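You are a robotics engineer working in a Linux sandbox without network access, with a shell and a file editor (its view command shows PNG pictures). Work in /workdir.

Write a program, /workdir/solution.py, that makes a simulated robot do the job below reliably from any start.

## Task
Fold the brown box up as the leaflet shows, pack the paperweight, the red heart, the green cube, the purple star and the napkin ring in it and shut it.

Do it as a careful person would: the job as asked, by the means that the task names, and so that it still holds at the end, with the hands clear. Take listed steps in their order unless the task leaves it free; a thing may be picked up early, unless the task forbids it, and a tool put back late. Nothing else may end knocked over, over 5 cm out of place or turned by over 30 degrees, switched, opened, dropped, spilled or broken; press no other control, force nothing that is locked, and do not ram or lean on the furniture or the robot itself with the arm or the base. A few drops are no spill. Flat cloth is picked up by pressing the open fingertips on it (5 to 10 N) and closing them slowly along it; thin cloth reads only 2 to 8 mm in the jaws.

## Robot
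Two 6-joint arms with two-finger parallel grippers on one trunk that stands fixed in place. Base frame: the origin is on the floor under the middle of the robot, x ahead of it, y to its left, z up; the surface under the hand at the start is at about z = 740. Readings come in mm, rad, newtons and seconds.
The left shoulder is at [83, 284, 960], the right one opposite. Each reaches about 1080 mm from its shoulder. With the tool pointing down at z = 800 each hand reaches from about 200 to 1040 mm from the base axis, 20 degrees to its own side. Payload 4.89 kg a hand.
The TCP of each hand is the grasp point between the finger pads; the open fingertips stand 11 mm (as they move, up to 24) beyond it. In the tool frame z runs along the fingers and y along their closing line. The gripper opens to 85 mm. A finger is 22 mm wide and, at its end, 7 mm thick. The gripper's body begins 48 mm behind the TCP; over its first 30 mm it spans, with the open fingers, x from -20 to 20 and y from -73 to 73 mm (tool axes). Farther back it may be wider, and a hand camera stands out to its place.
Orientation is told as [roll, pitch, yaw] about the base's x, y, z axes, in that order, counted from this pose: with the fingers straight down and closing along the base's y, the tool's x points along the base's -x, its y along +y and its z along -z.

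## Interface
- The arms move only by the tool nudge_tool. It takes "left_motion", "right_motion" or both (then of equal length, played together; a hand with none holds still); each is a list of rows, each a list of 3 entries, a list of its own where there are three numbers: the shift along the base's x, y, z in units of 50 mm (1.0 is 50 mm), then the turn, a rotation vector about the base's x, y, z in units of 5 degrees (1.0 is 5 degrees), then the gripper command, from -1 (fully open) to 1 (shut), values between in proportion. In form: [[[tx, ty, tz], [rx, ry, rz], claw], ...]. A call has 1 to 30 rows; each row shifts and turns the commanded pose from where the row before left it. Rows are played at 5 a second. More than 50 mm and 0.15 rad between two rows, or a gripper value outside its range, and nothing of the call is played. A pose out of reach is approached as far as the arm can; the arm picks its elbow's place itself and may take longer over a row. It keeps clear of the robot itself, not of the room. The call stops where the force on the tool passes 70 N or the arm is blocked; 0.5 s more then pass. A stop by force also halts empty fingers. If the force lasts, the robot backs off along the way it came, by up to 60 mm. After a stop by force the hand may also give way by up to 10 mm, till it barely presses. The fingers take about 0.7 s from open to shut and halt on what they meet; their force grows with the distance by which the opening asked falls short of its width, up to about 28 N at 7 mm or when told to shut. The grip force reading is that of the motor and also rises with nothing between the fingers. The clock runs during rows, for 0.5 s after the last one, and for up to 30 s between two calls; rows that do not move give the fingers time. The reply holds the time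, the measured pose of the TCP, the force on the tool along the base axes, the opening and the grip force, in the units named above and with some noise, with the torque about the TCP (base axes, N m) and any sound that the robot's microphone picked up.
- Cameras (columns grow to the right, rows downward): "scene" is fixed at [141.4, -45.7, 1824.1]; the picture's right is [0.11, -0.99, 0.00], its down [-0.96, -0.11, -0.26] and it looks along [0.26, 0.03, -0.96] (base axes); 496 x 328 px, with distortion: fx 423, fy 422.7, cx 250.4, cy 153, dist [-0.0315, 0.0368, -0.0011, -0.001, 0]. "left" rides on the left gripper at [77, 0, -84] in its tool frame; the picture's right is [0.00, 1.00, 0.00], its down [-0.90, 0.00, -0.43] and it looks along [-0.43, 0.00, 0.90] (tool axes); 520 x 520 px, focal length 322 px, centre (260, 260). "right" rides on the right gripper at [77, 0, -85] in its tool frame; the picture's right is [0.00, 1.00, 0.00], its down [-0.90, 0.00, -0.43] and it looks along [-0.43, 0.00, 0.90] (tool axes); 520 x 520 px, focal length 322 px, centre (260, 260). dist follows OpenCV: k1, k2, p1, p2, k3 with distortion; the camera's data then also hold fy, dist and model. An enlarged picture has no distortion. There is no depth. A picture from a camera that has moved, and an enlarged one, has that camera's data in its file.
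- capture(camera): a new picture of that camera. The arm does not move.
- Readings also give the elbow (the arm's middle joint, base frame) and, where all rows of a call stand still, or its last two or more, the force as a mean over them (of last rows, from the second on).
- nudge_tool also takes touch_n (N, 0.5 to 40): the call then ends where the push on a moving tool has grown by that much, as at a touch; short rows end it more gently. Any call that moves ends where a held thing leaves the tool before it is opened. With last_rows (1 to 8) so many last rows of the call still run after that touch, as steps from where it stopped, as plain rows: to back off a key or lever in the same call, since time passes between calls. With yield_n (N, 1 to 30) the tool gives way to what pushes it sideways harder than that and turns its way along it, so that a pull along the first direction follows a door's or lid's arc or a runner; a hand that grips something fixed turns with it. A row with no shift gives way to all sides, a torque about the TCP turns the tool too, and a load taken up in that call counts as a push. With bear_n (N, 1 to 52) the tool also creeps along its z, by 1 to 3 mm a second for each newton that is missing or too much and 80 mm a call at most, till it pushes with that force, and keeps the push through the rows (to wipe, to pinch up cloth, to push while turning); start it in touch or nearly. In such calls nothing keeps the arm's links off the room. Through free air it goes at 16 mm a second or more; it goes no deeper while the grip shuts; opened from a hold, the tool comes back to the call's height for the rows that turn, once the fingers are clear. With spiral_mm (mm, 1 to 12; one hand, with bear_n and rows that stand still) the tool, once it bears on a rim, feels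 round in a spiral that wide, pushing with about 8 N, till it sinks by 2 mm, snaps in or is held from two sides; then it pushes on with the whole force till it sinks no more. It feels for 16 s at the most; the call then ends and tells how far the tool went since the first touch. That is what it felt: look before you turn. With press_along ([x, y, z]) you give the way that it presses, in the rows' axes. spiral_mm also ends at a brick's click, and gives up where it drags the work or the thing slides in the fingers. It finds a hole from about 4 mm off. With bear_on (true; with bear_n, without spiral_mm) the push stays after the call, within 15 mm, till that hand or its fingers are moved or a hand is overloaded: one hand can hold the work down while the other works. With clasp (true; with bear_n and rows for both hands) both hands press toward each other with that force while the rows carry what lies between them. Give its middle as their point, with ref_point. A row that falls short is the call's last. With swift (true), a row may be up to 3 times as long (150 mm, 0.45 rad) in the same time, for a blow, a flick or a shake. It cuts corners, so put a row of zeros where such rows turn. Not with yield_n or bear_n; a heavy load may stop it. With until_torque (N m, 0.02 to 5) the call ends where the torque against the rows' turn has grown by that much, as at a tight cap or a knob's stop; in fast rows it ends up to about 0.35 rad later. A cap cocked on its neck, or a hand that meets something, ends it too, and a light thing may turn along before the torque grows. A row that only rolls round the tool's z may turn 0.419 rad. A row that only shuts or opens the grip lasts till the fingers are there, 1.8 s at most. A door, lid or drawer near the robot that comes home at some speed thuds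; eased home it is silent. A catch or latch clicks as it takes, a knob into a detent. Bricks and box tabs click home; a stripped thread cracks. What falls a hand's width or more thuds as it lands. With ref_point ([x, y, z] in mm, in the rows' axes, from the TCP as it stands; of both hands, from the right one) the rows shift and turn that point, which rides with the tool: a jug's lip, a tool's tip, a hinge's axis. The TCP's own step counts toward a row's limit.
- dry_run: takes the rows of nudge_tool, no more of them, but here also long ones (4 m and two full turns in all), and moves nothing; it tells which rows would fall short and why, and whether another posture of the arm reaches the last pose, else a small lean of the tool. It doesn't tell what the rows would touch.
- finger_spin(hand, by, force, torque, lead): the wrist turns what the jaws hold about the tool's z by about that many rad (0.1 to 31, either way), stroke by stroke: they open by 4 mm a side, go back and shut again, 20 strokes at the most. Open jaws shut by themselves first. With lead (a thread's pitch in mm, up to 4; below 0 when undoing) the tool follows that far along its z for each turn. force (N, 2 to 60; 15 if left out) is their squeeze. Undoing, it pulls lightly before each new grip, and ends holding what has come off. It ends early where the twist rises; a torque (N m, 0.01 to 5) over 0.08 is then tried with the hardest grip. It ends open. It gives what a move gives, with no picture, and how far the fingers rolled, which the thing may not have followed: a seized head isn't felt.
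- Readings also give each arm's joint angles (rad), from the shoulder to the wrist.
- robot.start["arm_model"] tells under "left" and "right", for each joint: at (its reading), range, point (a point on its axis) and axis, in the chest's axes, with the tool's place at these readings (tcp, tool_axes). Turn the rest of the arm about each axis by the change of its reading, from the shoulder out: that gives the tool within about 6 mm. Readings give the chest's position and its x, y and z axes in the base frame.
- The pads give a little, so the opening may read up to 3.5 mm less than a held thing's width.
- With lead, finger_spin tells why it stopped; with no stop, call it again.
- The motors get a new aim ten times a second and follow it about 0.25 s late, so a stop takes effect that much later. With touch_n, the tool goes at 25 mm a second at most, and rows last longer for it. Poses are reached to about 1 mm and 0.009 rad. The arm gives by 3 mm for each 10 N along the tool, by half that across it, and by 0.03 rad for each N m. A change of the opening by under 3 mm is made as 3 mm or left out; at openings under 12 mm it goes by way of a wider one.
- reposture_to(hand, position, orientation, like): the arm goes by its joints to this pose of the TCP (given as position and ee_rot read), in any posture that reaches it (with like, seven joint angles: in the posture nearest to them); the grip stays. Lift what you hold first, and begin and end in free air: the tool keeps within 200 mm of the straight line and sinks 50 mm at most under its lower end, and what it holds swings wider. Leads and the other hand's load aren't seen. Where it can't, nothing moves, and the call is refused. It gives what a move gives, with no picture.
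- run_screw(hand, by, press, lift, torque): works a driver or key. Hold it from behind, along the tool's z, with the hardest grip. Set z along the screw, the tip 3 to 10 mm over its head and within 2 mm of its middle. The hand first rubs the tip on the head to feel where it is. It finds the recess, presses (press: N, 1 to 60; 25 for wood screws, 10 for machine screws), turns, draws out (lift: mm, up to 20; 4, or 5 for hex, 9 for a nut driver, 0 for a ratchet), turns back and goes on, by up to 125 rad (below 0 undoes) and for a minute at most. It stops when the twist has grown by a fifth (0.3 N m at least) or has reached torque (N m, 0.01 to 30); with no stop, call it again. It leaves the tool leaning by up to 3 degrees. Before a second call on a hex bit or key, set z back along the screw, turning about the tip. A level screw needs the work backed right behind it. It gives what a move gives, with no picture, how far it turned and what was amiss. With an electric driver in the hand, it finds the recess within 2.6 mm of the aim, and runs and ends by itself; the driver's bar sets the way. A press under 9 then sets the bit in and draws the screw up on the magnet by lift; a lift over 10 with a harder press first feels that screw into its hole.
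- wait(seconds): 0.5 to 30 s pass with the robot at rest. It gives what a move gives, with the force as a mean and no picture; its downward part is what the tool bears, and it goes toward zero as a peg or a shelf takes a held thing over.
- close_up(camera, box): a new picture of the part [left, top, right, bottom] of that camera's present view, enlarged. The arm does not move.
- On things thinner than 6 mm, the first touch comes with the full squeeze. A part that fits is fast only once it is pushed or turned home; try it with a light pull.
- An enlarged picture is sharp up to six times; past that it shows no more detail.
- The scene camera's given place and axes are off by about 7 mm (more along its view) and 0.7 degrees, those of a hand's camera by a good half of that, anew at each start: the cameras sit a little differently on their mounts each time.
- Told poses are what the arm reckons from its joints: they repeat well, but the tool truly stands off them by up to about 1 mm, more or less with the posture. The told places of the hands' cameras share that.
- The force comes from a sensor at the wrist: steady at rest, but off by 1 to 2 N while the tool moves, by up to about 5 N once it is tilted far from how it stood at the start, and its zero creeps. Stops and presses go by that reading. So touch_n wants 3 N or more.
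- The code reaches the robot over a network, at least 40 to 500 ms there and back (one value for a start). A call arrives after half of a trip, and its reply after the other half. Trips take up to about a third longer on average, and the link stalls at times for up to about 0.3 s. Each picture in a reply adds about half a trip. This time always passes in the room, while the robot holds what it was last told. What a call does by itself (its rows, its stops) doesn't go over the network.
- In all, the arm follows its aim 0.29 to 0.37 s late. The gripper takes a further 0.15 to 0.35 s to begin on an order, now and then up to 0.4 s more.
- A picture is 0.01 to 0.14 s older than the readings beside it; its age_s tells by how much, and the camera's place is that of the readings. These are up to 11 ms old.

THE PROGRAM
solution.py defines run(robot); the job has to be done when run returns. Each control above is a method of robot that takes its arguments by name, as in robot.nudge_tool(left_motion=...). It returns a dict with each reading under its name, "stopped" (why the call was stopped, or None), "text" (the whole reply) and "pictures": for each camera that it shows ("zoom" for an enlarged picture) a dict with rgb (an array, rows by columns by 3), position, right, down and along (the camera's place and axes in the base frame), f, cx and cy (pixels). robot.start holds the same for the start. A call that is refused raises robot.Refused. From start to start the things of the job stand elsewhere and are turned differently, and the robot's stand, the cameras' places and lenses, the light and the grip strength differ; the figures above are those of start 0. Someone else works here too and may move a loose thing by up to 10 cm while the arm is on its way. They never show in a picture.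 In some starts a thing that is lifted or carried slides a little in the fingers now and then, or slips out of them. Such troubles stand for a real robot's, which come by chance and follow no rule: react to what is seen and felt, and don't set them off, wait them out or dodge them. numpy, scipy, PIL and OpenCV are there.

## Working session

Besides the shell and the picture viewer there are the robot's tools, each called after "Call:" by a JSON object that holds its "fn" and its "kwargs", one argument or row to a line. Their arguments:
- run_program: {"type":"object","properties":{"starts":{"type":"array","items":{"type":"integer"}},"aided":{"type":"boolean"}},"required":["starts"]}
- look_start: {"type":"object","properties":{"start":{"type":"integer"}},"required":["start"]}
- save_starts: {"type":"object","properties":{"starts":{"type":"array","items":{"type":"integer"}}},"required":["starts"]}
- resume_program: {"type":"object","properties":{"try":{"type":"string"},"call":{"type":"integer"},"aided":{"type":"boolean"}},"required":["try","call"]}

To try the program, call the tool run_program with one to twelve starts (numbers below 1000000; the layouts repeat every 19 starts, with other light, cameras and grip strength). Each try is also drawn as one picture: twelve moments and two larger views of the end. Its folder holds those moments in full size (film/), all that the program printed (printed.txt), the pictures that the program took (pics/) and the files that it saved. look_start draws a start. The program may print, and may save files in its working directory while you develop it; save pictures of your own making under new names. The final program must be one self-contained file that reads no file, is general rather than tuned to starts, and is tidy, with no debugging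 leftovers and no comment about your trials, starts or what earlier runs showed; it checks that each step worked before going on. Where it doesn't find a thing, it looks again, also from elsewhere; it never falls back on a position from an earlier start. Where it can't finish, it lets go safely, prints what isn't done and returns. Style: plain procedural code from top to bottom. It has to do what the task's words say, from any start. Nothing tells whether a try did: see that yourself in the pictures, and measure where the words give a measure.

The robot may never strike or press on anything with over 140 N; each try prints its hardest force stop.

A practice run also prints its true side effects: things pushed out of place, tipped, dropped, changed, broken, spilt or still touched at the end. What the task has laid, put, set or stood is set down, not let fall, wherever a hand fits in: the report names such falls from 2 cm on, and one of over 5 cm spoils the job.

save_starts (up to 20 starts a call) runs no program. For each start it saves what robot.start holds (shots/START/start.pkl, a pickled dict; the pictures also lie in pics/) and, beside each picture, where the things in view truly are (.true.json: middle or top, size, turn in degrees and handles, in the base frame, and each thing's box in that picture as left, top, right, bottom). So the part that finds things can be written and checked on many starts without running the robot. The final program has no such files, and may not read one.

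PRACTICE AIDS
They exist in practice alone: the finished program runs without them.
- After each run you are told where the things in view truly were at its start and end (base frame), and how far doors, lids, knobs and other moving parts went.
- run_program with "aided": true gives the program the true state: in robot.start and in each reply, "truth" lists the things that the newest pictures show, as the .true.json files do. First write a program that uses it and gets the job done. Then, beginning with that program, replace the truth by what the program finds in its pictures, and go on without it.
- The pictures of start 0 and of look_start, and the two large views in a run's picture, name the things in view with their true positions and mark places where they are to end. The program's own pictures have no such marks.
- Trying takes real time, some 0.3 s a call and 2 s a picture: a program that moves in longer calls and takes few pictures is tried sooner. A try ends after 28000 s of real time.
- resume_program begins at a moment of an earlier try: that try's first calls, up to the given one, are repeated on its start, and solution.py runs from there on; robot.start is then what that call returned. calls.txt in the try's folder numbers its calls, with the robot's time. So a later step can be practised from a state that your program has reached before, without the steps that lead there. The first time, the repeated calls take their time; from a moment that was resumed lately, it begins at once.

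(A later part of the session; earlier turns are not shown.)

```bash
cd /workdir && cat src/a_*.py src/b_*.py
```

```text
"""Folds the flat mailer box as its leaflet shows, packs the five things in it and shuts it.

Lengths are in mm and angles in degrees. The box's own frame has its origin on the table under the
middle of the box's floor, u toward the far side wall, v toward the front wall and z up.
"""
import re
from contextlib import suppress

import cv2
import numpy as np
from scipy.optimize import least_squares
from scipy.spatial.transform import Rotation

TABLE = 740.0
HALF = 1.35                                         # half the card's thickness
U, V, UP = np.eye(3)
DOWN_TOOL = np.diag([-1.0, 1.0, -1.0])
ARM_FOOT = {'left': np.array([60.0, 420.0]), 'right': np.array([60.0, -420.0])}
OTHER = {'left': 'right', 'right': 'left'}
PARK = {'left': (420, 200, 1100), 'right': (420, -600, 1100)}
WORK_PLACE = {'x': 446, 'y': -260, 'yaw': 1}
STILL = (None, None, None, 3)

S = {}                                              # the robot, its last reply, its aims and the box


class Failed(Exception):
    """A step could not be done."""


def vec(*values):
    return np.array(values, float)


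def turn(axis, angle):
    return Rotation.from_rotvec(np.radians(angle) * np.asarray(axis, float)).as_matrix()


def cos(angle):
    return np.cos(np.radians(angle))


def sin(angle):
    return np.sin(np.radians(angle))


def whole(half):
    return half + [(-u, v) for u, v in half[::-1]]


def star(corners, outer, inner):
    return [(r * cos(i * 180 / corners), r * sin(i * 180 / corners)) for i, r in enumerate([outer, inner] * corners)]


def heart():
    return whole([(0, -24.5)] + [(10 + 13.5 * cos(a), 5 + 13.5 * sin(a)) for a in range(-45, 136, 15)])


# Each thing to pack: its range of hues, its height and its outline.
THINGS = {
    'paperweight': ((204, 243), 19, star(3, 23.7, 23.7)),
    'red heart': ((335, 373), 18, heart()),
    'green cube': ((90, 161), 28, star(2, 19, 19)),
    'purple star': ((247, 305), 18, star(5, 26.5, 13)),
    'napkin ring': ((163, 202), 22, star(12, 22, 22)),
}
# Places in the box that the gripper can get at, each with the side on which its camera then is.
SLOTS = [((0, 42), V), ((0, -54), V), ((0, -6), V), ((49, -6), -U), ((-49, -6), -U)]
SLOTS += [((u, v), V) for u in (-20, 20) for v in (42, -54)] + [((u, v), -U) for u in (-49, 49) for v in (15, -25)]

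# Each panel of the flat blank: its parent, a point of its crease, the way it points, its outline.
PANELS = {
    'floor': (None, (0, -91.5), V, whole([(86.5, -91.5), (86.5, 91.5)])),
    'front': ('floor', (0, 91.5), V, whole([(87.5, 91.5), (87.5, 144.7)])),
    'top': ('front', (0, 144.7), V, whole([(85, 144.7), (84, 151.7)])),
    'inner': ('top', (0, 151.7), V, whole([(84, 151.7), (80.5, 203.5)])),
    'back': (None, (0, -91.5), -V, whole([(87.5, -91.5), (87.5, -144.7)])),
    'lid': ('back', (0, -144.7), -V, whole([(82, -144.7), (82, -317.7)])),
    'flap': ('lid', (0, -317.7), -V, whole([(76.5, -317.7), (65, -361.5)])),
}
SIDE = {1: 'far', -1: 'near'}
END = {1: 'front', -1: 'back'}
for s, side in SIDE.items():
    PANELS[f'{side} side'] = ('floor', (s * 86.5, 0), s * U, [
        (s * u, v) for u, v in [(86.5, -88.5), (139.5, -88.5), (139.5, 88.5), (86.5, 88.5)]])
    PANELS[f'{side} wing'] = ('lid', (s * 82, 0), s * U, [
        (s * u, v) for u, v in [(82, -148), (98.5, -158), (111.5, -173), (120.3, -188), (126.5, -202),
                                (126.5, -293), (82, -310)]])
    for e, end in END.items():
        PANELS[f'{side} {end} ear'] = (f'{side} side', (0, e * 88.5), e * V, [
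            (s * u, e * v) for u, v in [(89, 88.5), (138, 88.5), (138, 128), (128, 147.7), (89, 147.7)]])


# ---------------------------------------------------------------- moving the hands
# A way point is (TCP position, tool axes, opening, least number of rows); None keeps what was before.

def pose(hand):
    reply = S['reply']
    axes = Rotation.from_euler('xyz', reply[hand + '_ee_rot']).as_matrix() @ DOWN_TOOL
    return vec(*reply[hand + '_position']), axes


def rows_through(hand, way):
    """The poses and openings of the rows that take a hand through its way points."""
    p, R = S['aim'][hand]
    opening = S['opening'][hand]
    rows = []
    for q, Q, wanted, least in way:
        q, Q, wanted = p if q is None else q, R if Q is None else Q, opening if wanted is None else wanted
        spin = Rotation.from_matrix(Q @ R.T).as_rotvec(degrees=True)
        count = int(np.ceil(max(least, np.linalg.norm(q - p) / 40, np.linalg.norm(spin) / 7.5)))
        for f in np.arange(1, count + 1) / count:
            rows.append((p + f * (q - p), turn(spin, f) @ R, opening + f * (wanted - opening)))
        p, R, opening = q, Q, wanted
    return rows


def move(left=(), right=(), carrying=False, **options):
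    """Plays the hands' way points together. Returns why it stopped, or None."""
    plan = {hand: rows_through(hand, way) for hand, way in (('left', left), ('right', right)) if way}
    count = max(len(rows) for rows in plan.values())
    for rows in plan.values():
        rows += rows[-1:] * (count - len(rows))
    done = 0
    while done < count:
        motions = {}
        for hand, rows in plan.items():
            motions[hand + '_motion'] = []
            for q, Q, opening in rows[done:done + 30]:
                p, R = S['aim'][hand]
                spin = Rotation.from_matrix(Q @ R.T).as_rotvec(degrees=True)
                claw = float(np.clip(1 - opening / 42.5, -1, 1))
                motions[hand + '_motion'].append([list((q - p) / 50), list(spin / 5), claw])
                S['aim'][hand], S['opening'][hand] = (q, Q), opening
        reply = S['reply'] = S['robot'].nudge_tool(**motions, **options)
        S['clicks'] += sum(line.count('click') for line in reply['text'].splitlines() if 'heard' in line)
        stop = reply['stopped']
        short = any(np.linalg.norm(pose(h)[0] - S['aim'][h][0]) > 36
                    or np.trace(pose(h)[1] @ S['aim'][h][1].T) < 1 + 2 * cos(8) for h in plan)
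        if stop or short or 'bear_n' in options:
            S['aim'].update({hand: pose(hand) for hand in plan})
        if stop and 'left the tool' in stop and not carrying:
            row = done + int(re.search(r'row (\d+)', stop).group(1))
            done = min(max(row - 2, done), count - 1)
            for hand, rows in plan.items():
                S['opening'][hand] = rows[done][2]
                rows[done:done + 1] = (rows_through(hand, [(*rows[done], 4)]) + rows[done:done + 1] * 30)[:6]
            count += 5
        elif stop and ('as much as was asked' in stop or 'left the tool' in stop):
            return stop
        elif stop:
            raise Failed('a hand was stopped: ' + stop)
        elif short and 'bear_n' not in options:
            raise Failed('a hand could not reach its aim')
        else:
            done += 30
    return None


def go(hand, *way, **options):
    return move(**{hand: way}, **options)


def wait(seconds):
    S['reply'] = S['robot'].wait(seconds=seconds)


def box_axes():
    return turn(UP, S['box']['yaw'])


def box_origin():
    return vec(S['box']['x'], S['box']['y'], TABLE)


def in_box_frame(points):
    return (points - box_origin()) @ box_axes()


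def force(hand):
    """The force on a hand, along the box's axes."""
    return box_axes().T @ S['reply'][hand + '_ft_force']


def tool(camera_side, lean=0.0, toward=UP):
    """Tool axes with the camera on that side and the hand leaning over that way (box frame)."""
    z = -UP * cos(lean) - toward * sin(lean)
    x = camera_side - (camera_side @ z) * z
    x = x / np.linalg.norm(x)
    return box_axes() @ np.column_stack([x, np.cross(z, x), z])


def tip_offset(axes, opening, finger=None):
    """From the TCP to the point between the fingertips, or to the pad's end of the finger on that side."""
    length = np.sqrt(57.5 ** 2 - (opening / 2 - 5.7) ** 2) - 33.1
    side = 0 if finger is None else np.sign(axes[:, 1] @ box_axes() @ finger)
    return axes @ vec(0, side * opening / 2, length)


def at(point, axes, opening, finger=None, rows=1):
    """The way point that puts the fingertips at this point of the box frame."""
    return box_origin() + box_axes() @ point - tip_offset(axes, opening, finger), axes, opening, rows


def tip(hand, finger=None):
    """Where the fingertips are, in the box frame."""
    p, axes = pose(hand)
    return in_box_frame(p + tip_offset(axes, S['opening'][hand], finger))


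def shifted(hand, by, rows=1):
    """The way point that lies by this much (box frame) from the hand's present aim."""
    return S['aim'][hand][0] + box_axes() @ by, None, None, rows


def jaws(hand, opening):
    go(hand, (None, None, opening, 4), STILL)


def rise(hand, height):
    """Takes the fingertips straight up to this height over the table, unless they are higher."""
    for _ in range(2):                              # a hand that pressed ends short the first time
        missing = height - tip(hand)[2]
        if missing > 4:
            go(hand, shifted(hand, UP * min(missing, 15), 2), shifted(hand, UP * missing))
        S['aim'][hand] = pose(hand)


def travel(hand, goal, clear=100):
    """Takes a hand to a way point, passing over everything lower than clear."""
    rise(hand, clear)
    over = vec(*goal[0][:2], max(goal[0][2], TABLE + clear + 15))
    go(hand, (over, goal[1], goal[2], 1), goal, STILL)


def park(hand, clear=100):
    travel(hand, (vec(*PARK[hand]), DOWN_TOOL, None, 1), clear)


def feel(hand, by, push=4, **options):
    """Moves slowly by this much at most, till the hand touches. Returns why it stopped, or None."""
    return go(hand, shifted(hand, by, int(np.linalg.norm(by) / 1.7) + 1), touch_n=push, **options)


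def come_down(hand, goal, clear=100):
    """Like travel, but the way down is slow and ends at a touch. Tells whether the hand got there."""
    travel(hand, (vec(*goal[0][:2], TABLE + clear + 15), *goal[1:]), clear)
    return not go(hand, goal, STILL, touch_n=8)


def bear_down(hand, push):
    go(hand, STILL, bear_n=push, bear_on=True, press_along=[0, 0, -1])
```

```bash
cd /workdir && cat src/c_*.py src/d_*.py
```

```text
# ---------------------------------------------------------------- seeing the box

def camera(pic):
    """Place and axes (right, down, along) of a picture's camera, with its mount's error taken off."""
    axes = np.column_stack([pic['right'], pic['down'], pic['along']])
    error = S['mount'][pic['hand']]
    return pic['position'] + axes @ error[:3], axes @ turn(error[3:], 1)


def project(pic, points):
    place, axes = camera(pic)
    p = (points - place) @ axes
    return pic['f'] * p[..., :2] / np.maximum(p[..., 2:], 1) + (pic['cx'], pic['cy'])


def sample(image, pixels):
    pixels = pixels.astype(np.float32)
    return cv2.remap(image, pixels[..., 0], pixels[..., 1], cv2.INTER_LINEAR, borderValue=np.nan)


def warmth_of(pic):
    """The logarithm of red over blue at each pixel, nan where it is too dark to tell."""
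    rgb = cv2.GaussianBlur(pic['rgb'].astype(np.float32), (0, 0), 0.7) + 4
    light = rgb.mean(axis=2)
    return np.where(light > 0.3 * np.percentile(light, 70), np.log(rgb[..., 0] / rgb[..., 2]), np.nan)


def tones_of(pic):
    """The warmth of the table, the warmth of the card and the table's colour, in a picture full of both."""
    warmth = warmth_of(pic)
    counts = np.histogram(warmth, bins=80, range=(-0.6, 1.4))[0].astype(np.float32)
    counts = cv2.GaussianBlur(counts[None], (0, 0), 1.5)[0]
    middles = np.linspace(-0.6, 1.4, 81)[:-1] + 0.0125
    _, table, card = max((counts[i] * counts[j], middles[i], middles[j])
                         for i in range(80) for j in range(i + 14, min(i + 34, 80)))
    return vec(table, card, *np.median(pic['rgb'][np.abs(warmth - table) < 0.05], axis=0))


def card_image(pic):
    """1 where the picture has the card's colour, 0 where it has the table's, nan where it tells nothing."""
    table, card = (S['tones'][pic['hand']] if S['tones'] else tones_of(pic))[:2]
    level, tint = np.float32((warmth_of(pic) - table) / (card - table)), 0
    for _ in range(3):                              # the light tints the table differently from place to place
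        bare = cv2.erode(np.float32(np.abs(level - tint) < 0.4), np.ones((5, 5)))
        total, weight = (cv2.GaussianBlur(image, (0, 0), 15) for image in (bare * np.nan_to_num(level), bare))
        tint = total / (weight + 0.02)
    return np.clip(level - tint, 0, 1)


def panel_frames(box):
    """For each panel, the turn and shift that take the flat blank's points to the base frame."""
    frames = {None: (turn(UP, box['yaw']), vec(box['x'], box['y'], TABLE + HALF))}
    for name, (parent, point, out, _) in PANELS.items():
        R, t = frames[parent]
        fold, point = turn(np.cross(out, UP), box[name]), vec(*point, 0)
        frames[name] = (R @ fold, t + R @ (point - fold @ point))
    return frames


def slab(name):
    return np.array([(u, v, z) for u, v in PANELS[name][3] for z in (-HALF, HALF)], float)


def placed(frames, name, points):
    return points @ frames[name][0].T + frames[name][1]


def outline(pic, box):
    """Points along the box's expected outline: their panels, places on the blank and outward normals."""
    frames = panel_frames(box)
    mask = np.zeros(pic['rgb'].shape[:2], np.float32)
    names, points, pixels, normals = [], [], [], []
    for name in PANELS:
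        corners = slab(name)
        px = project(pic, placed(frames, name, corners))
        hull = cv2.convexHull(px.astype(np.float32), returnPoints=False).ravel()
        cv2.fillConvexPoly(mask, np.int32(px[hull] * 16), 1, shift=4)
        for a, b in zip(hull, np.roll(hull, -1)):
            along = px[b] - px[a]
            count = int(min(np.linalg.norm(along), 600) / 5)
            if count < 2:
                continue
            new = corners[a] + np.linspace(0, 1, count + 1)[1:-1, None] * (corners[b] - corners[a])
            names += [name] * len(new)
            points += list(new)
            pixels += list(project(pic, placed(frames, name, new)))
            normals += [vec(along[1], -along[0]) / np.linalg.norm(along)] * len(new)
    names, points, pixels, normals = (np.array(a) for a in (names, points, pixels, normals))
    beyond = sample(mask, pixels[:, None] + vec(2.5, 5, 8)[:, None] * normals[:, None])
    free = (beyond < 0.5).all(axis=1)
    return names[free], points[free], pixels[free], normals[free]


def card_covered(pic, box):
    """By how many pixels card outweighs table within the box's expected silhouette."""
    frames = panel_frames(box)
    mask = np.zeros(pic['card'].shape, np.uint8)
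    for name in PANELS:
        cv2.fillConvexPoly(mask, cv2.convexHull(np.int32(project(pic, placed(frames, name, slab(name))).round())), 1)
    return np.nansum(pic['card'][mask > 0] - 0.5)


def find_edges(pic, pixels, normals, reach):
    """How far along each normal the nearest step from card to table lies; nan where there is none."""
    steps = np.arange(-reach - 3, reach + 3.1, 0.5)
    k = sample(pic['card'], pixels[:, None] + steps[:, None] * normals[:, None])
    a, b = k[:, 6:-7], k[:, 7:-6]
    edge = (a >= 0.5) & (b < 0.5) & (k[:, :-13] > 0.65) & (k[:, 13:] < 0.35)
    where = np.where(edge, steps[6:-7] + 0.5 * (a - 0.5) / np.maximum(a - b, 1e-3), np.inf)
    nearest = where[np.arange(len(k)), np.abs(where).argmin(axis=1)]
    return np.where(np.isfinite(nearest), nearest, np.nan)


def fit_box(pics, box, loose=(), calibrate=False, reaches=(16, 10, 5, 3)):
    """Fits the box's place and the loose creases' angles to its outline in the pictures.

    With calibrate the cameras' mounts are fitted too. The result also tells how many points of the
    outline match ('points') and what share they are of those in sight ('share').
    """
    keys = ['x', 'y', 'yaw', *loose]
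    hands = sorted({pic['hand'] for pic in pics}) if calibrate else []
    prior = np.concatenate([[box[k] for k in keys]] + [np.zeros(6) for _ in hands])
    spread = np.concatenate([[100, 100, 50] + [30] * len(loose)] + [[1.5] * 3 + [0.15] * 3 for _ in hands])
    leeway = np.concatenate([2 * spread[:len(keys)], 30 * spread[len(keys):]])
    values = np.concatenate([prior[:len(keys)]] + [S['mount'][hand] for hand in hands])
    box = dict(box)

    def adopt(values):
        box.update(zip(keys, values))
        S['mount'].update(zip(hands, values[len(keys):].reshape(-1, 6)))

    def misfit(values, matches):
        adopt(values)
        frames = panel_frames(box)
        errors = [(values - prior) / spread]
        for pic, names, points, targets, normals in matches:
            world = np.zeros_like(points)
            for name in set(names):
                world[names == name] = placed(frames, name, points[names == name])
            errors.append(((project(pic, world) - targets) * normals).sum(axis=1))
        return np.concatenate(errors)

    for reach in reaches:
        matches = []
        for pic in pics:
            names, points, pixels, normals = outline(pic, box)
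            if len(names):
                shift = find_edges(pic, pixels, normals, reach)
                ok = np.isfinite(shift)
                matches.append((pic, names[ok], points[ok], (pixels + shift[:, None] * normals)[ok], normals[ok]))
        values = least_squares(misfit, values, args=(matches,), loss='cauchy', f_scale=reach / 4, max_nfev=12,
                               x_scale='jac', bounds=(prior - leeway, prior + leeway)).x
        adopt(values)
    seen = matched = 0
    for pic in pics:
        _, _, pixels, normals = outline(pic, box)
        if len(pixels):
            near = sample(pic['card'], pixels[:, None] + vec(-4, 0, 4)[:, None] * normals[:, None])
            seen += np.isfinite(near).all(axis=1).sum()
            matched += (np.abs(find_edges(pic, pixels, normals, 3)) < 2.5).sum()
    return dict(box, points=matched, share=matched / max(seen, 1))


def search_box(pics, box, reach, yaws):
    """The place within reach of box's, and the one of these yaws, at which its shape best covers card."""
    cell, half = 4.0, 110
    span = np.arange(-half - reach // cell, half + reach // cell + 1) * cell
    grid = np.stack([*np.meshgrid(box['x'] + span, box['y'] + span), np.full((len(span),) * 2, TABLE)], axis=-1)
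    maps = [np.nan_to_num(sample(pic['card'], project(pic, grid)) - 0.5) for pic in pics]
    best = (-np.inf, None)
    for yaw in yaws:
        frames = panel_frames(dict(box, yaw=yaw))
        score = 0
        for pic, seen in zip(pics, maps):
            eye = camera(pic)[0]
            shape = np.zeros((2 * half + 1,) * 2, np.float32)
            for name in PANELS:
                p = placed(frames, name, slab(name)) - eye
                shadow = eye[:2] + p[:, :2] * (TABLE - eye[2]) / np.minimum(p[:, 2:], -20)
                cells = ((shadow - (box['x'], box['y'])) / cell + half).astype(np.float32)
                cv2.fillConvexPoly(shape, np.int32(cv2.convexHull(cells).round()), 1)
            rim = cv2.dilate(shape, np.ones((11, 11))) - shape
            core = cv2.erode(shape, np.ones((11, 11)))
            score = score + cv2.matchTemplate(seen, shape - 0.7 * core - rim, cv2.TM_CCORR)
        _, top, _, (i, j) = cv2.minMaxLoc(score)
        if top > best[0]:
            best = (top, dict(box, x=box['x'] + span[half + i], y=box['y'] + span[half + j], yaw=yaw))
    return best[1]


def picture(hand):
    pic = dict(S['robot'].capture(camera=hand)['pictures'][hand], hand=hand)
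    for key in ('position', 'right', 'down', 'along'):
        pic[key] = vec(*pic[key])
    pic['card'] = card_image(pic)
    return pic


def matches_well(box):
    return box['share'] > 0.5 and box['points'] > 60


def survey():
    """Finds the flat blank, and learns from views all round it how the cameras sit on their mounts."""
    for x, y in ((420, -200), (480, -300), (380, -100)):
        move(left=[(vec(x, y + 400, 1216), DOWN_TOOL, 85, 1), STILL],
             right=[(vec(x, y, 1216), DOWN_TOOL, 85, 1), STILL])
        pics = [picture('left'), picture('right')]
        rough = search_box(pics, dict(S['box'], x=480, y=-100), 400, range(-60, 61, 3))
        S['box'] = fit_box(pics, rough, calibrate=True)
        if not matches_well(S['box']):
            continue
        for hand, v in (('left', 0), ('right', -60)):
            park(OTHER[hand])
            home = box_axes().T @ vec(*ARM_FOOT[hand] - box_origin()[:2], 0)
            for swing, height in ((-80, 300), (0, 170), (80, 260)):
                go(hand, at(vec(0, v, height), tool(turn(UP, swing) @ home), 85), STILL)
                pics.append(picture(hand))
        S['box'] = fit_box(pics, S['box'], calibrate=True)
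        if all(matches_well(fit_box([pic], S['box'], reaches=())) for pic in pics[2:]):
            for hand in ARM_FOOT:
                S['tones'][hand] = np.median([tones_of(pic) for pic in pics[2:] if pic['hand'] == hand], axis=0)
            return
    raise Failed('the flat box was not found')


def look_at_box(hand, v=-70, height=280, loose=(), opening=85, u=0):
    """Measures anew where the box is and how far its loose creases are folded. Returns the picture."""
    for shift, reach in ((vec(0, 0, 0), 120), (vec(40, -30, 60), 120), (vec(-30, 0, 120), 340)):
        travel(hand, at(vec(u, v, height) + shift, tool(-U), opening))
        pics = [picture(hand)]
        box = fit_box(pics, S['box'], loose)
        if box['share'] < 0.8:
            found = fit_box(pics, search_box(pics, S['box'], reach, S['box']['yaw'] + np.arange(-42, 43, 3)), loose)
            box = max(box, found, key=lambda b: b['points'])
        if matches_well(box):
            S['box'] = box
            return pics[0]
    raise Failed('the box was not recognised')
```

```bash
cd /workdir && cat src/e_*.py
```

```text
# ---------------------------------------------------------------- folding

def swung(crease, out, way, radius, angle, behind=HALF):
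    """The point at this radius, that far behind a panel that has swung from out toward way."""
    along, face = out * cos(angle) + way * sin(angle), way * cos(angle) - out * sin(angle)
    return crease + radius * along - behind * face


def push_on_edge(hand, out, push):
    """Moves the finger in against a panel's edge till it pushes this hard. Returns how far it went."""
    start, free = tip(hand, out), force(hand)
    go(hand, shifted(hand, -out * 11, 3), STILL, touch_n=28)
    for _ in range(5):
        missing = push - (force(hand) - free) @ out
        if missing < 0:
            break
        go(hand, shifted(hand, -out * np.clip((missing + 1) / 2.2, 1, 4)), STILL)
    return (start - tip(hand, out)) @ out


def hook_up(hand, crease, out, length, camera_side, give=1.5):
    """Lifts a flat panel by its edge with the pad of one open finger, till it leans on it at 60 degrees.

    A first short lift sets the crease a little, so that the finger then gets under the edge.
    give is how much the panel shortens as it bends.
    """
    axes = tool(camera_side, 3, out)
    beside = vec(*(crease + out * (length + 7))[:2], 0)
    travel(hand, at(beside + UP * 6, axes, 85, out), 80)
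    free = force(hand)
    feel(hand, -UP * 10, 3)
    if tip(hand, out)[2] > 2.2:
        return False
    # The arm's give lifts a finger that pulls toward the arm's foot, and wedges one that pushes away from it.
    reach = pose(hand)[0][:2] - ARM_FOOT[hand]
    pull = (box_axes() @ out)[:2] @ reach / np.linalg.norm(reach)
    height = np.clip(tip(hand, out)[2], -0.3, 0.6) + np.interp(pull, (-0.5, 0.4), (0.3, -1.5))
    for first, last, push in ((0, 24, 14), (7, 60, 9)) * 3:
        go(hand, at(beside + UP * height, axes, 85, out, 2))
        went = push_on_edge(hand, out, push)
        if went < 3:                                # wedged on the table
            height += 0.8
        elif went > 20:                             # slid over the edge
            height = max(height - 0.9, -2)
        start = swung(0, out, UP, length, first, 0) - UP * 1.5
        go(hand, *[shifted(hand, swung(0, out, UP, length - give * min(1, (angle - first) / 15), angle, 0) - start)
                   for angle in np.linspace(first, last, 8)[1:]], STILL)
        if first and (force(hand) - free) @ out > 1:
            return True
        go(hand, at(beside + UP * tip(hand, out)[2], axes, 85, out))
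    return False


def fold_flat_panel(name, along, length, camera_side, over, need, hold, look):
    """Folds a flat panel with the right hand, past its place so that it springs back to it."""
    _, point, out, _ = PANELS[name]
    crease = vec(*point, HALF) + along
    for _ in range(4):
        hold()
        axes = tool(camera_side, 3, out)
        if S['box'][name] > 45:
            behind = swung(crease, out, UP, length - 9, S['box'][name] - 10, 12)
            travel('right', at(behind, axes, 85, out), 80)
        elif not hook_up('right', crease, out, length, camera_side):
            look(())
            continue
        way = [at(swung(crease, out, UP, length - 9, angle), axes, 85, out) for angle in np.linspace(85, over, 8)]
        go('right', *way)
        wait(5)
        go('right', *way[::-2], at(crease + out * 35 + UP * (length - 8), axes, 85, out))
        S['box'][name] = 0.6 * over - 7
        look((name,))
        if S['box'][name] > need:
            return
    raise Failed(f'the {name} did not stay folded')


def hold_down(hand, point, stance, opening, push, look, clear=100):
    """Presses the card onto the table at this point, unless the hand is there; the other hand looks at it."""
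    def holds():
        return np.linalg.norm(tip(hand) - point) < 15

    if holds():
        return
    for _ in range(3):
        park(OTHER[hand], clear)
        if come_down(hand, at(point + UP * 12, tool(*stance), opening), clear) and feel(hand, -UP * 16):
            bear_down(hand, push)
            look()
            if holds():
                return
        park(hand, clear)
        look()
    raise Failed('the box could not be held down')


def hold_floor(hand):
    """Holds the box's floor down with this hand leaning away from the other one."""
    if hand == 'left':
        hold_down('left', V * 55, (V, 25, V), 30, 40, lambda: look_at_box('right'))
    else:
        hold_down('right', -V * 40, (-V, 25, -V), 30, 35, lambda: look_at_box('left', 60))


def fold_side(s, need):
    for end in END.values():
        S['box'][f'{SIDE[s]} {end} ear'] = -10
    fold_flat_panel(f'{SIDE[s]} side', -35 * V, 53, -V, 155, need,
                    lambda: hold_floor('left'), lambda loose: look_at_box('right', loose=loose))


def at_work_place(distance=25, angle=7):
    x, y, yaw = (S['box'][key] - goal for key, goal in WORK_PLACE.items())
    return np.hypot(x, y) < distance and abs(yaw) < angle


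def handy_side():
    """The side of the box that has more room beside it for the right hand."""
    return -1 if S['box']['x'] >= 440 else 1


def draw_to_work_place(raised=None, loose=()):
    """Slides the box by a raised side to where both hands reach all of it, unless it is there."""
    park('left')
    for _ in range(4):
        look_at_box('right', loose=loose)
        if at_work_place():
            return
        start, s = dict(S['box']), raised or handy_side()
        if come_down('right', at(vec(s * 88, -45, 24), tool(-V), 40)):
            jaws('right', 0)
            way = []
            for f in np.linspace(0, 1, 16)[1:]:
                S['box'].update({key: start[key] + f * (goal - start[key]) for key, goal in WORK_PLACE.items()})
                way.append(at(vec(s * 86.5, -45, 24), tool(-V), 0))
            go('right', *way, STILL)
            jaws('right', 40)
    raise Failed('the box could not be drawn within reach')


def beside_ear(s, e, angle, behind):
    """The way point with the shut fingers behind an ear. They are low, or they would tip the side and jam it."""
    crease = vec(s * 86.5, e * 88.5, np.interp(angle, (0, 90), (11, 16)))
    axes = tool(-U, np.interp(angle, (0, 90), (45, 0)), e * V)
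    return at(swung(crease, e * V, -s * U, 40, angle, behind), axes, 0)


def bend_ears_back(s):
    """Frees a side whose ears have stuck on the front and back walls and kept it from being overbent."""
    for hand, e in (('left', 1), ('right', -1)):
        hold_floor(OTHER[hand])
        way = [beside_ear(s, e, angle, -12) for angle in np.linspace(15, -35, 5)]
        travel(hand, way[0], 80)
        go(hand, *way[1:], touch_n=12)
        wait(3)
        go(hand, *way[::-1])


def fold_sides():
    """Leaflet step 2."""
    first = handy_side()
    hold_floor('left')
    fold_side(first, 65)
    draw_to_work_place(first, [f'{SIDE[first]} side'])
    fold_side(-first, 65)
    for s, side in SIDE.items():
        if S['box'][f'{side} side'] < 79:
            bend_ears_back(s)
            fold_side(s, 78)


def fold_ear(hand, s, e):
    """Swings an ear in, past its place. Tells whether it went freely."""
    way = [beside_ear(s, e, angle, 12) for angle in np.linspace(-38, 160, 15)]
    travel(hand, way[0], 80)
    if go(hand, *way[1:], touch_n=12):
        go(hand, shifted(hand, (e * V + s * U) * 6, 2))
        return False
    wait(5)
    go(hand, *way[:8:-1], beside_ear(s, e, 75, 16))
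    S['box'][f'{SIDE[s]} {END[e]} ear'] = 95
    return True


def ear_stands_out(pic, s, e):
    """Whether the picture shows card where this ear would be if it were not folded in."""
    covered = [card_covered(pic, {**S['box'], f'{SIDE[s]} {END[e]} ear': angle}) for angle in (95, 10, 0, -10, -20)]
    return max(covered[1:]) > covered[0]


def fold_ear_pair(hand, e, look_from):
    out = list(SIDE)
    for _ in range(3):
        hold_floor(OTHER[hand])
        jammed = [s for s in out if not fold_ear(hand, s, e)]
        pic = look_at_box(hand, look_from, loose=['far side', 'near side'])
        out = [s for s in SIDE if s in jammed or ear_stands_out(pic, s, e)]
        if not out:
            return
    raise Failed(f'the {END[e]} ears did not fold in')


def fold_ears():
    """Leaflet step 3. Each hand folds the ears at its end while the other one holds the floor."""
    fold_ear_pair('right', -1, -70)
    draw_to_work_place()
    fold_ear_pair('left', 1, 60)


def raise_front_wall():
    """Leaflet step 4, with the left hand while the right one holds the floor."""
    crease, axes = vec(0, 91.5, HALF), tool(-U, 3, V)
    for _ in range(3):
        look_at_box('left', 60, 240)
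        hold_floor('right')
        if hook_up('left', crease, V, 112, -U, give=4):
            way = [at(swung(crease, V, UP, 95, angle), axes, 85, V) for angle in (70, 80, 90, 98)]
            go('left', *way)
            wait(4)
            go('left', *way[::-1], at(swung(crease, V, UP, 125, 50), axes, 85, V), shifted('left', vec(0, 0, 0)))
            S['box'].update(front=48, top=8, inner=2)
            look_at_box('left', 60, 240, loose=['front'])
            if S['box']['front'] > 30:
                return
    raise Failed('the front wall did not come up')


def roll_inner_wall():
    """Leaflet step 5: one finger rolls the inner wall over the ears, the other one backs the front wall."""
    crease, top = vec(0, 91.5, HALF), vec(0, 88, 54.5)
    rest = S['box']['front']
    axes = tool(-U, 25, V)
    travel('left', at(swung(crease, V, UP, 98, rest - 12, 14), axes, 85, -V), 130)
    go('left', *[at(swung(crease, V, UP, 98, angle, 8), axes, 85, -V) for angle in np.linspace(rest, 90, 5)])
    for angle, lean, opening in ((20, 25, 85), (40, 25, 85), (60, 22, 85), (80, 19, 80), (100, 17, 72), (115, 15, 65)):
        behind = 8 - 7 * min(1, angle / 90)
        go('left', at(swung(top, UP, -V, 42, angle, behind), tool(-U, lean, V), opening, -V, 3))
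    for v, z, lean, opening in ((55, 30, 15, 55), (62, 27, 12, 38), (70, 25, 8, 25), (76, 25, 4, 19), (80, 25, 0, 16)):
        go('left', at(vec(0, v, z), tool(-U, lean, V), opening, -V, 4))
    S['box'].update(front=90, top=88, inner=92)


def lock_inner_wall():
    """The right hand presses on the rolled wall while the left one pinches it, till its tabs click."""
    S['clicks'] = 0
    upright = tool(-U)
    go('left', at(vec(-40, 88, 25), upright, 16, rows=4), at(vec(-40, 88, 14), upright, 16, rows=3))
    jaws('left', 0)
    travel('right', at(vec(60, 87.5, 70), tool(-V, 35, U), 0))
    if not feel('right', -UP * 18):
        raise Failed('the top of the front wall was not felt')
    for push, nudge in ((38, 0), (42, 1.5), (46, -3), (46, 3), (30, -1.5), (50, 0)):
        bear_down('right', push)
        go('left', shifted('left', V * nudge))
        jaws('left', 0)
        jaws('left', 15)
        wait(1)
        if S['clicks'] >= 2:
            break
    bear_down('right', 46)
    wait(3)
    park('right')
    jaws('left', 40)
    S['box'].update({f'{side} side': 89 for side in SIDE.values()})
    look_at_box('left', 20, 240, loose=['front'])
    if S['box']['front'] < 80:
        raise Failed('the tabs of the inner wall did not lock')
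    S['box']['front'] = 90


def on_front_wall(tilt, opening, out=0):
    """The way point with the jaws over the front wall, when the tray is tilted about its back crease."""
    crease, R = vec(0, -91.5, HALF), turn(U, tilt)
    return at(crease + R @ (vec(0, 88, 18 + out) - crease), tool(-U, tilt, -V), opening)


def swing_tray(*tilts):
    """Takes the tray by its front wall, swings it about its back crease through these tilts and lets go."""
    tilt = S['box']['floor']
    travel('right', on_front_wall(tilt, 55, 55), 200)
    if not go('right', on_front_wall(tilt, 55), touch_n=8):
        jaws('right', 0)
    if not 5 < S['reply']['right_width'] < 14:
        jaws('right', 55)
        go('right', on_front_wall(tilt, 55, 55))
        return False
    for goal in tilts:
        count = int(abs(goal - tilt) / 4) + 2
        go('right', *[on_front_wall(between, 0) for between in np.linspace(tilt, goal, count)[1:]], STILL)
        tilt = goal
        if tilt > 80:
            wait(5)
    jaws('right', 60)
    go('right', on_front_wall(tilt, 60, 55))
    S['box']['floor'] = tilt
    return True


def fold_back_wall():
    """Leaflet step 6. The tray is swung up on its back wall, which stays on the table with the lid."""
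    draw_to_work_place()
    for _ in range(3):
        swing_tray(92, 45)
        look_at_box('right', -120, 300, loose=['floor'])
        if S['box']['floor'] > 25:
            return
    raise Failed('the back wall did not fold')


def fold_wings_and_flap():
    """Leaflet step 7."""
    def look(loose):
        look_at_box('right', -260, 260, loose, u=50)

    def hold():
        hold_down('left', -V * 170, (-U, 20, V), 0, 40, lambda: look(['floor']), 220)

    for side in SIDE.values():
        fold_flat_panel(f'{side} wing', -266 * V, 44.5, -V, 160, 82, hold, look)
    fold_flat_panel('flap', 0 * V, 43.8, -U, 110, 50, hold, look)
    park('left', 220)


def set_tray_down():
    for _ in range(3):
        look_at_box('right', -120, 300, loose=['floor'])
        tilt = S['box']['floor']
        if swing_tray(0):
            S['box']['back'] = tilt - 10
            look_at_box('right', -20, 300, loose=['back', 'lid'])
            return
    raise Failed('the tray could not be set down')
```

```bash
cd /workdir && cat src/f_*.py src/g_*.py src/z_*.py
```

```text
# ---------------------------------------------------------------- packing

def colour_mask(pic, low, high):
    grey = S['tones'][pic['hand']][2:]
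    rgb = cv2.GaussianBlur(pic['rgb'].astype(np.float32), (0, 0), 0.8) * grey.mean() / grey
    hsv = cv2.cvtColor(np.float32(rgb / 255), cv2.COLOR_RGB2HSV)
    return np.float32(((hsv[..., 0] - low) % 360 < high - low) & (hsv[..., 1] > 0.33) & (hsv[..., 2] > 0.07))


def level_grid(middle, half, cell):
    span = np.arange(-half, half + 1) * cell
    return middle + np.stack([*np.meshgrid(span, span), np.zeros((len(span),) * 2)], axis=-1)


def match_outline(pic, mask, name, near):
    """Lays a thing's outline over its colour near this point of its top. Its glossy sides count for less."""
    _, height, corners = THINGS[name]
    half = 50
    grid = level_grid(near, half + 25, 1)
    seen = np.nan_to_num(sample(mask, project(pic, grid)))
    eye = camera(pic)[0] - near
    foot = eye[:2] * height / (eye[2] + height)
    best = (-np.inf,)
    for angle in range(0, 360, 4):
        shape = np.array(corners) @ turn(UP, angle)[:2, :2].T + half
        layers = np.zeros((5, 2 * half + 1, 2 * half + 1), np.float32)
        for layer, f in zip(layers, np.linspace(0, 1, 5)):
            cv2.fillPoly(layer, [np.int32((shape + f * foot) * 16)], 1, shift=4)
        top, body = layers[0], np.max(layers, axis=0)
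        band, rim = top - cv2.erode(top, np.ones((7, 7))), cv2.dilate(body, np.ones((13, 13))) - body
        _, score, _, (i, j) = cv2.minMaxLoc(cv2.matchTemplate(seen, 0.6 * band + 0.4 * body - rim, cv2.TM_CCORR))
        if score > best[0]:
            best = (score, np.s_[j:j + 2 * half + 1, i:i + 2 * half + 1], top, band, rim)
    _, window, top, band, rim = best
    points = grid[window][top > 0] * (1, 1, 0) + UP * TABLE
    share = seen[window][band > 0].mean() - seen[window][rim > 0].mean()
    return {'middle': points.mean(axis=0), 'points': points, 'share': share}


def sight(pic, name):
    """Where the picture shows a thing: its middle, the points it covers and what share of its outline shows."""
    hues, height, _ = THINGS[name]
    mask = colour_mask(pic, *hues)
    grid = level_grid(vec(*pic['position'][:2], TABLE + 6 + height), 300, 2)
    seen = np.uint8(sample(mask, project(pic, grid)) > 0.5)
    count, labels, stats, _ = cv2.connectedComponentsWithStats(cv2.dilate(seen, np.ones((7, 7))))
    blobs = [grid[(labels == i) & (seen > 0)] for i in range(1, count) if 12 < stats[i, 2:4].max() < 50]
    blobs = [blob for blob in sorted(blobs, key=len)[-3:] if len(blob) > 25]
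    sights = [match_outline(pic, mask, name, (blob.min(axis=0) + blob.max(axis=0)) / 2) for blob in blobs]
    return max(sights, key=lambda found: found['share'], default=None)


def scan_for(name):
    """Looks over the table from high up till this thing shows, and notes where the others are too."""
    for x, y in ((420, 200), (540, 260), (400, 0), (380, 380), (450, -220)):
        travel('left', (vec(x, y, 1216), DOWN_TOOL, 85, 1))
        pic = picture('left')
        seen = {other: sight(pic, other) for other in THINGS}
        seen = {other: found['middle'] for other, found in seen.items() if found and found['share'] > 0.4}
        S['places'].update(seen)
        if name in seen:
            return
    raise Failed(f'the {name} was not found')


def inspect(name):
    """Looks at a thing from close by, and from other sides where glare or the like hides part of it."""
    sights = []
    for side, height in ((150, 100), (80, 100), (220, 100), (150, 200), (100, 80), (190, 80)):
        if name not in S['places'] or (side > 200 and not sights):
            scan_for(name)
        travel('left', at(in_box_frame(S['places'][name]) + UP * height, tool(turn(UP, side) @ U), 85), 80)
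        seen = sight(picture('left'), name)
        if seen and seen['share'] > 0.3:
            centred = np.linalg.norm(seen['middle'] - S['places'][name]) < 40
            S['places'][name] = seen['middle']
            sights.append(seen)
            if centred and seen['share'] > 0.65:
                return seen
    if not sights:
        raise Failed(f'the {name} was not recognised')
    return max(sights[-3:], key=lambda found: found['share'])


def obstacles_to(name):
    """The other things as rows of u, v and radius: the packed ones point by point."""
    loose = [(*in_box_frame(S['places'][other])[:2], 27) for other in S['places'] if other not in (name, *S['packed'])]
    return np.array(loose + [(u, v, 0) for points in S['packed'].values() for u, v, _ in points]).reshape(-1, 3)


def gap(point, obstacles):
    return np.min(np.linalg.norm(obstacles[:, :2] - point[:2], axis=1) - obstacles[:, 2], initial=np.inf)


def depth_in_box(point):
    return 87 - np.abs(point[:2]).max()


def room(middle, closing, opening, obstacles):
    """How far the fingers stay from the obstacles and, where they flare out, from the box's walls."""
    side = np.sign(depth_in_box(middle))
    return min(min(gap(middle + way * (opening / 2 + 5), obstacles) - 12,
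                   side * depth_in_box(middle + way * (opening / 2 + 22)) - 14) for way in (closing, -closing))


def choose_grip(name, seen, play):
    """The narrowest grip on a thing that leaves the fingers this play: its middle, camera side and width."""
    middle = in_box_frame(seen['middle'])
    points = in_box_frame(seen['points']) - middle
    obstacles = obstacles_to(name)
    grips = []
    for angle in range(60, 240, 2):
        side = turn(UP, angle) @ U
        closing = np.cross(UP, side)
        between = (points @ closing)[np.abs(points @ side) <= 11]
        centre, width = middle + closing * (between.max() + between.min()) / 2, np.ptp(between)
        cost = width + abs(angle - 150) / 50 - 3 * min(room(centre, closing, width + play, obstacles), 0)
        grips.append((cost, centre, side, width))
    return min(grips, key=lambda grip: grip[0])[1:]


def holding():
    return S['opening']['left'] == 0 and S['reply']['left_width'] > 15


def pick_up(name, seen, must_see):
    """Grips a thing low down, unless a last look shows that it has moved. Tells whether it is in the jaws."""
    boxed = depth_in_box(in_box_frame(seen['middle'])) > 0
    play = 11 if boxed else 20 if seen['share'] > 0.65 else 32
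    centre, side, width = choose_grip(name, seen, play)
    axes, opening = tool(side), width + play
    height = 70 if depth_in_box(centre) > -100 else 50
    travel('left', at(centre + UP * height, axes, opening), height)
    again = sight(picture('left'), name)
    if again and again['share'] > 0.55:
        S['places'][name] = again['middle']
        if np.linalg.norm(again['middle'] - seen['middle']) > 6:
            return False
    elif must_see:
        return False
    if not go('left', at(centre + UP * 13, axes, opening, rows=8), touch_n=5):
        feel('left', -UP * 16)
    if tip('left')[2] > 14:
        return False
    growth = np.linalg.norm(tip_offset(axes, width) - tip_offset(axes, opening))
    go('left', shifted('left', UP * (growth + 2), 2), STILL)
    go('left', (None, None, width - 12, 6), (None, None, 0, 2), STILL)
    if not holding():
        jaws('left', opening)
    return holding()


def choose_slot(name, width):
    """The first slot that has room for the thing and the fingers, or else the one with the most."""
    obstacles = obstacles_to(name)
    radius = np.linalg.norm(THINGS[name][2], axis=1).max()

    def spare(slot):
        middle, closing = vec(*slot[0], 0), np.cross(UP, slot[1])
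        return min(0, room(middle, closing, width + 10, obstacles), gap(middle, obstacles) - radius)

    return max(SLOTS, key=spare)


def check_box_place(height, opening):
    """Looks at the open box, and draws it back if it has been moved away."""
    look_at_box('left', 20, height, opening=opening)
    if not at_work_place(35, 10):
        draw_to_work_place()
        park('right', 220)


def carried_over(p, axes, rows=1):
    """The way point of a held thing: low, but near the box so high that it may slide down in the jaws."""
    return vec(*p[:2], TABLE + np.interp(depth_in_box(in_box_frame(p)), (-130, -50), (100, 130))), axes, None, rows


def set_in_box(name):
    """Carries the held thing over the front wall, lowers it till it rests and lets go, unless it slips out."""
    width = S['reply']['left_width']
    place, side = choose_slot(name, width)

    def over_slot(height, rows):
        return at(vec(*place, height), tool(side), width)[0], tool(side), None, rows

    for _ in range(5):
        way = [shifted('left', UP * 10, 3), carried_over(*S['aim']['left'], 4)]
        way += [carried_over(p, axes) for p, axes, _ in rows_through('left', [over_slot(80, 14)])]
        stop = go('left', *way, over_slot(80, 2), STILL, carrying=True)
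        if not stop and holding():
            go('left', over_slot(14, 14), touch_n=4, carrying=True)
            stop = holding() and feel('left', -UP * 22, carrying=True)
        S['places'][name] = vec(*pose('left')[0][:2], TABLE)
        if not holding():
            return
        if stop and 'left the tool' not in stop:
            if tip('left')[2] < 48:
                jaws('left', min(width + 10, 85))
                return
            check_box_place(200, 0)
    raise Failed(f'the {name} could not be lowered into the box')


def pack(name):
    """Packs a thing, and tries to have it lie clear of where the wings and the flap go."""
    for attempt in range(10):
        seen = inspect(name)
        points = in_box_frame(seen['points'])
        clear = np.abs(points[:, 0]).max() < 79 and points[:, 1].max() < 76
        if depth_in_box(points.mean(axis=0)) > 10 and (clear or attempt > 5):
            S['packed'][name] = points[::20]
            return
        if pick_up(name, seen, must_see=attempt % 2 == 0):
            set_in_box(name)
            check_box_place(240, 85)
    raise Failed(f'the {name} could not be packed')


def pack_things():
    park('right', 220)
    for name in THINGS:
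        pack(name)


# ---------------------------------------------------------------- shutting the lid

def on_lid(back, slope, lean, along=75, off=0, opening=85, rows=3):
    """The way point with the front fingertip on the lid's outside, at these angles of back wall and lid."""
    hinge = swung(vec(0, -91.5, HALF), -V, UP, 53.2, back, 0)
    return at(swung(hinge, -V, UP, along, slope, HALF + off), tool(-U, lean, -V), opening, UP, rows)


def astride(slope, rows=3):
    """The way point with the rear fingertip behind the top of the back wall and the front one on the lid."""
    return at(vec(0, -91, 48), tool(-U, 185 - slope, -V), 85, -V, rows)


def before_front(v, z, rows=1):
    return at(vec(0, v, z), tool(-V, 60, V), 0, rows=rows)


def swing_lid_over():
    """The right hand swings the lid over the tray, while the left one keeps the box from sliding away."""
    back, slope = S['box']['back'], S['box']['back'] + S['box']['lid']
    travel('left', at(vec(0, 160, 110), tool(-U, 20, V), 0), 240)
    go('left', before_front(160, 110), before_front(125, 40), before_front(99 if slope < 140 else 125, 40, 4))
    if slope < 55:
        travel('right', on_lid(back, slope, 60, 225, 50, 0), 220)
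        way = [on_lid(back, slope, 60, 125, 45, 0), on_lid(back + 12, slope + 15, 60, 125, 12, 0)]
    else:
        travel('right', on_lid(back, slope, min(185 - slope, 60), 100, 90), 240)
        way = [on_lid(back, slope, min(185 - slope, 60), 90, 10)]
    way += [on_lid(*step) for step in ((60, 72, 60, 100), (80, 100, 60), (90, 120, 55)) if step[1] > slope + 5]
    way += [astride(step) for step in (135, 143, 151) if step > slope + 5]
    if go('right', *way, astride(max(slope, 159)), touch_n=18):
        raise Failed('the lid met something on its way')


def on_flap(slope, bend, along, rows=2):
    """The way point with the left fingertips on the flap's outside, at this slope of the lid and bend of the flap."""
    hinge = swung(vec(0, -91.5, 54.5), -V, UP, 173, slope, 0)
    return before_front(*swung(hinge, -V, UP, along, slope + bend, HALF + 2)[1:], rows)


def tuck_flap_in(deeper):
    """The left hand bends the flap in till it is behind the front wall, and the right one presses the lid home."""
    slope = np.clip(S['box']['back'] + S['box']['lid'], 158, 165)
    arc = [on_flap(slope, bend, 33 - bend / 50) for bend in np.linspace(10, 103 + deeper, 9)]
    go('left', before_front(135, 45), before_front(135, 135), *arc, STILL)
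    jammed = move(left=[on_flap(164.5, 104 + deeper, 31, 5), on_flap(168, 100 + deeper, 22, 4)],
                  right=[astride(166, 5), astride(170, 4)], touch_n=18)
    go('left', before_front(110, 84, 3), before_front(160, 110), at(vec(0, 160, 110), tool(-U, 20, V), 0))
    if not jammed and not go('right', astride(176, 6), touch_n=18):
        go('right', astride(181, 6), STILL)
        wait(5)
    go('right', shifted('right', vec(0, -5, 10), 3), shifted('right', vec(0, -70, 110)))
    park('right', 240)


def fit_lid(pics, box):
    """The angles of back wall, lid and flap with which the box best covers the card in the pictures."""
    states = [(back, lid, flap) for back in range(30, 81, 10) for lid in range(2, 93, 6) for flap in (25, 55)]
    states += [(88, lid, flap) for lid in range(92, 58, -3) for flap in (90, 55)]
    for _ in range(2):
        guesses = [dict(box, back=back, lid=lid, flap=flap) for back, lid, flap in states]
        box = max(guesses, key=lambda guess: sum(card_covered(pic, guess) for pic in pics))
        box = fit_box(pics, box, ['back', 'lid', 'flap'] if box['back'] < 88 else [])
    return box


def look_at_lid():
    """Measures from the front and from behind how far back wall and lid are shut."""
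    pics = []
    for hand, v in (('left', 90), ('right', -110)):
        travel(hand, at(vec(-40, v, 300), tool(-U), 85), 240)
        pics.append(picture(hand))
        park(hand, 240)
    S['box'] = fit_lid(pics, S['box'])
    if not matches_well(S['box']):
        raise Failed('the lid was not recognised')


def shut_lid():
    """Leaflet step 8."""
    look_at_box('left', -20, 280, loose=['back', 'lid'])
    for deeper in (0, 3, 6):
        swing_lid_over()
        tuck_flap_in(deeper)
        wait(5)
        look_at_lid()
        if S['box']['back'] + S['box']['lid'] > 176:
            return
    raise Failed('the lid did not stay shut')


# ---------------------------------------------------------------- the job

def begin(robot):
    S.update(robot=robot, reply=robot.start, clicks=0, tones={}, places={}, packed={})
    S['aim'] = {hand: pose(hand) for hand in ARM_FOOT}
    S['opening'] = {hand: 85 for hand in ARM_FOOT}
    S['mount'] = {hand: np.zeros(6) for hand in ARM_FOOT}
    S['box'] = dict.fromkeys([*PANELS, 'x', 'y', 'yaw'], 0.0)


def let_go(hand):
    """Sets down what a hand holds, opens it and takes it up and away."""
    S['aim'][hand] = pose(hand)
    width = S['reply'][hand + '_width']
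    if S['opening'][hand] == 0 and width > 15:
        feel(hand, -UP * max(tip(hand)[2], 2))
    if S['opening'][hand] == 0 and width > 1:
        jaws(hand, min(width + 14, 85))
    with suppress(Failed):                          # near the end of its reach a hand gets less high
        go(hand, (S['aim'][hand][0] - S['aim'][hand][1][:, 2] * 60, None, None, 6))
        rise(hand, 240)
    park(hand, 60)


STEPS = [
    (survey, 'finding the flat box'),
    (fold_sides, 'folding the sides up'),
    (fold_ears, 'folding the ears in'),
    (raise_front_wall, 'folding the front wall up'),
    (roll_inner_wall, 'rolling the inner wall in'),
    (lock_inner_wall, 'locking its tabs'),
    (fold_back_wall, 'folding the back wall up'),
    (fold_wings_and_flap, 'folding the wings and the flap in'),
    (set_tray_down, 'setting the box on its floor'),
    (pack_things, 'packing the things'),
    (shut_lid, 'shutting the lid'),
]


def run(robot):
    begin(robot)
    for number, (step, _) in enumerate(STEPS):
        try:
            step()
        except (Failed, robot.Refused) as trouble:
            print(f'Stopped, because {trouble}.')
            print('Not done: ' + ', '.join(words for _, words in STEPS[number:]) + '.')
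            break
    else:
        print('The box is folded, packed and shut.')
        return
    for hand in ('right', 'left'):
        try:
            let_go(hand)
        except (Failed, robot.Refused) as trouble:
            print(f'The {hand} hand could not be drawn clear, because {trouble}.')
```

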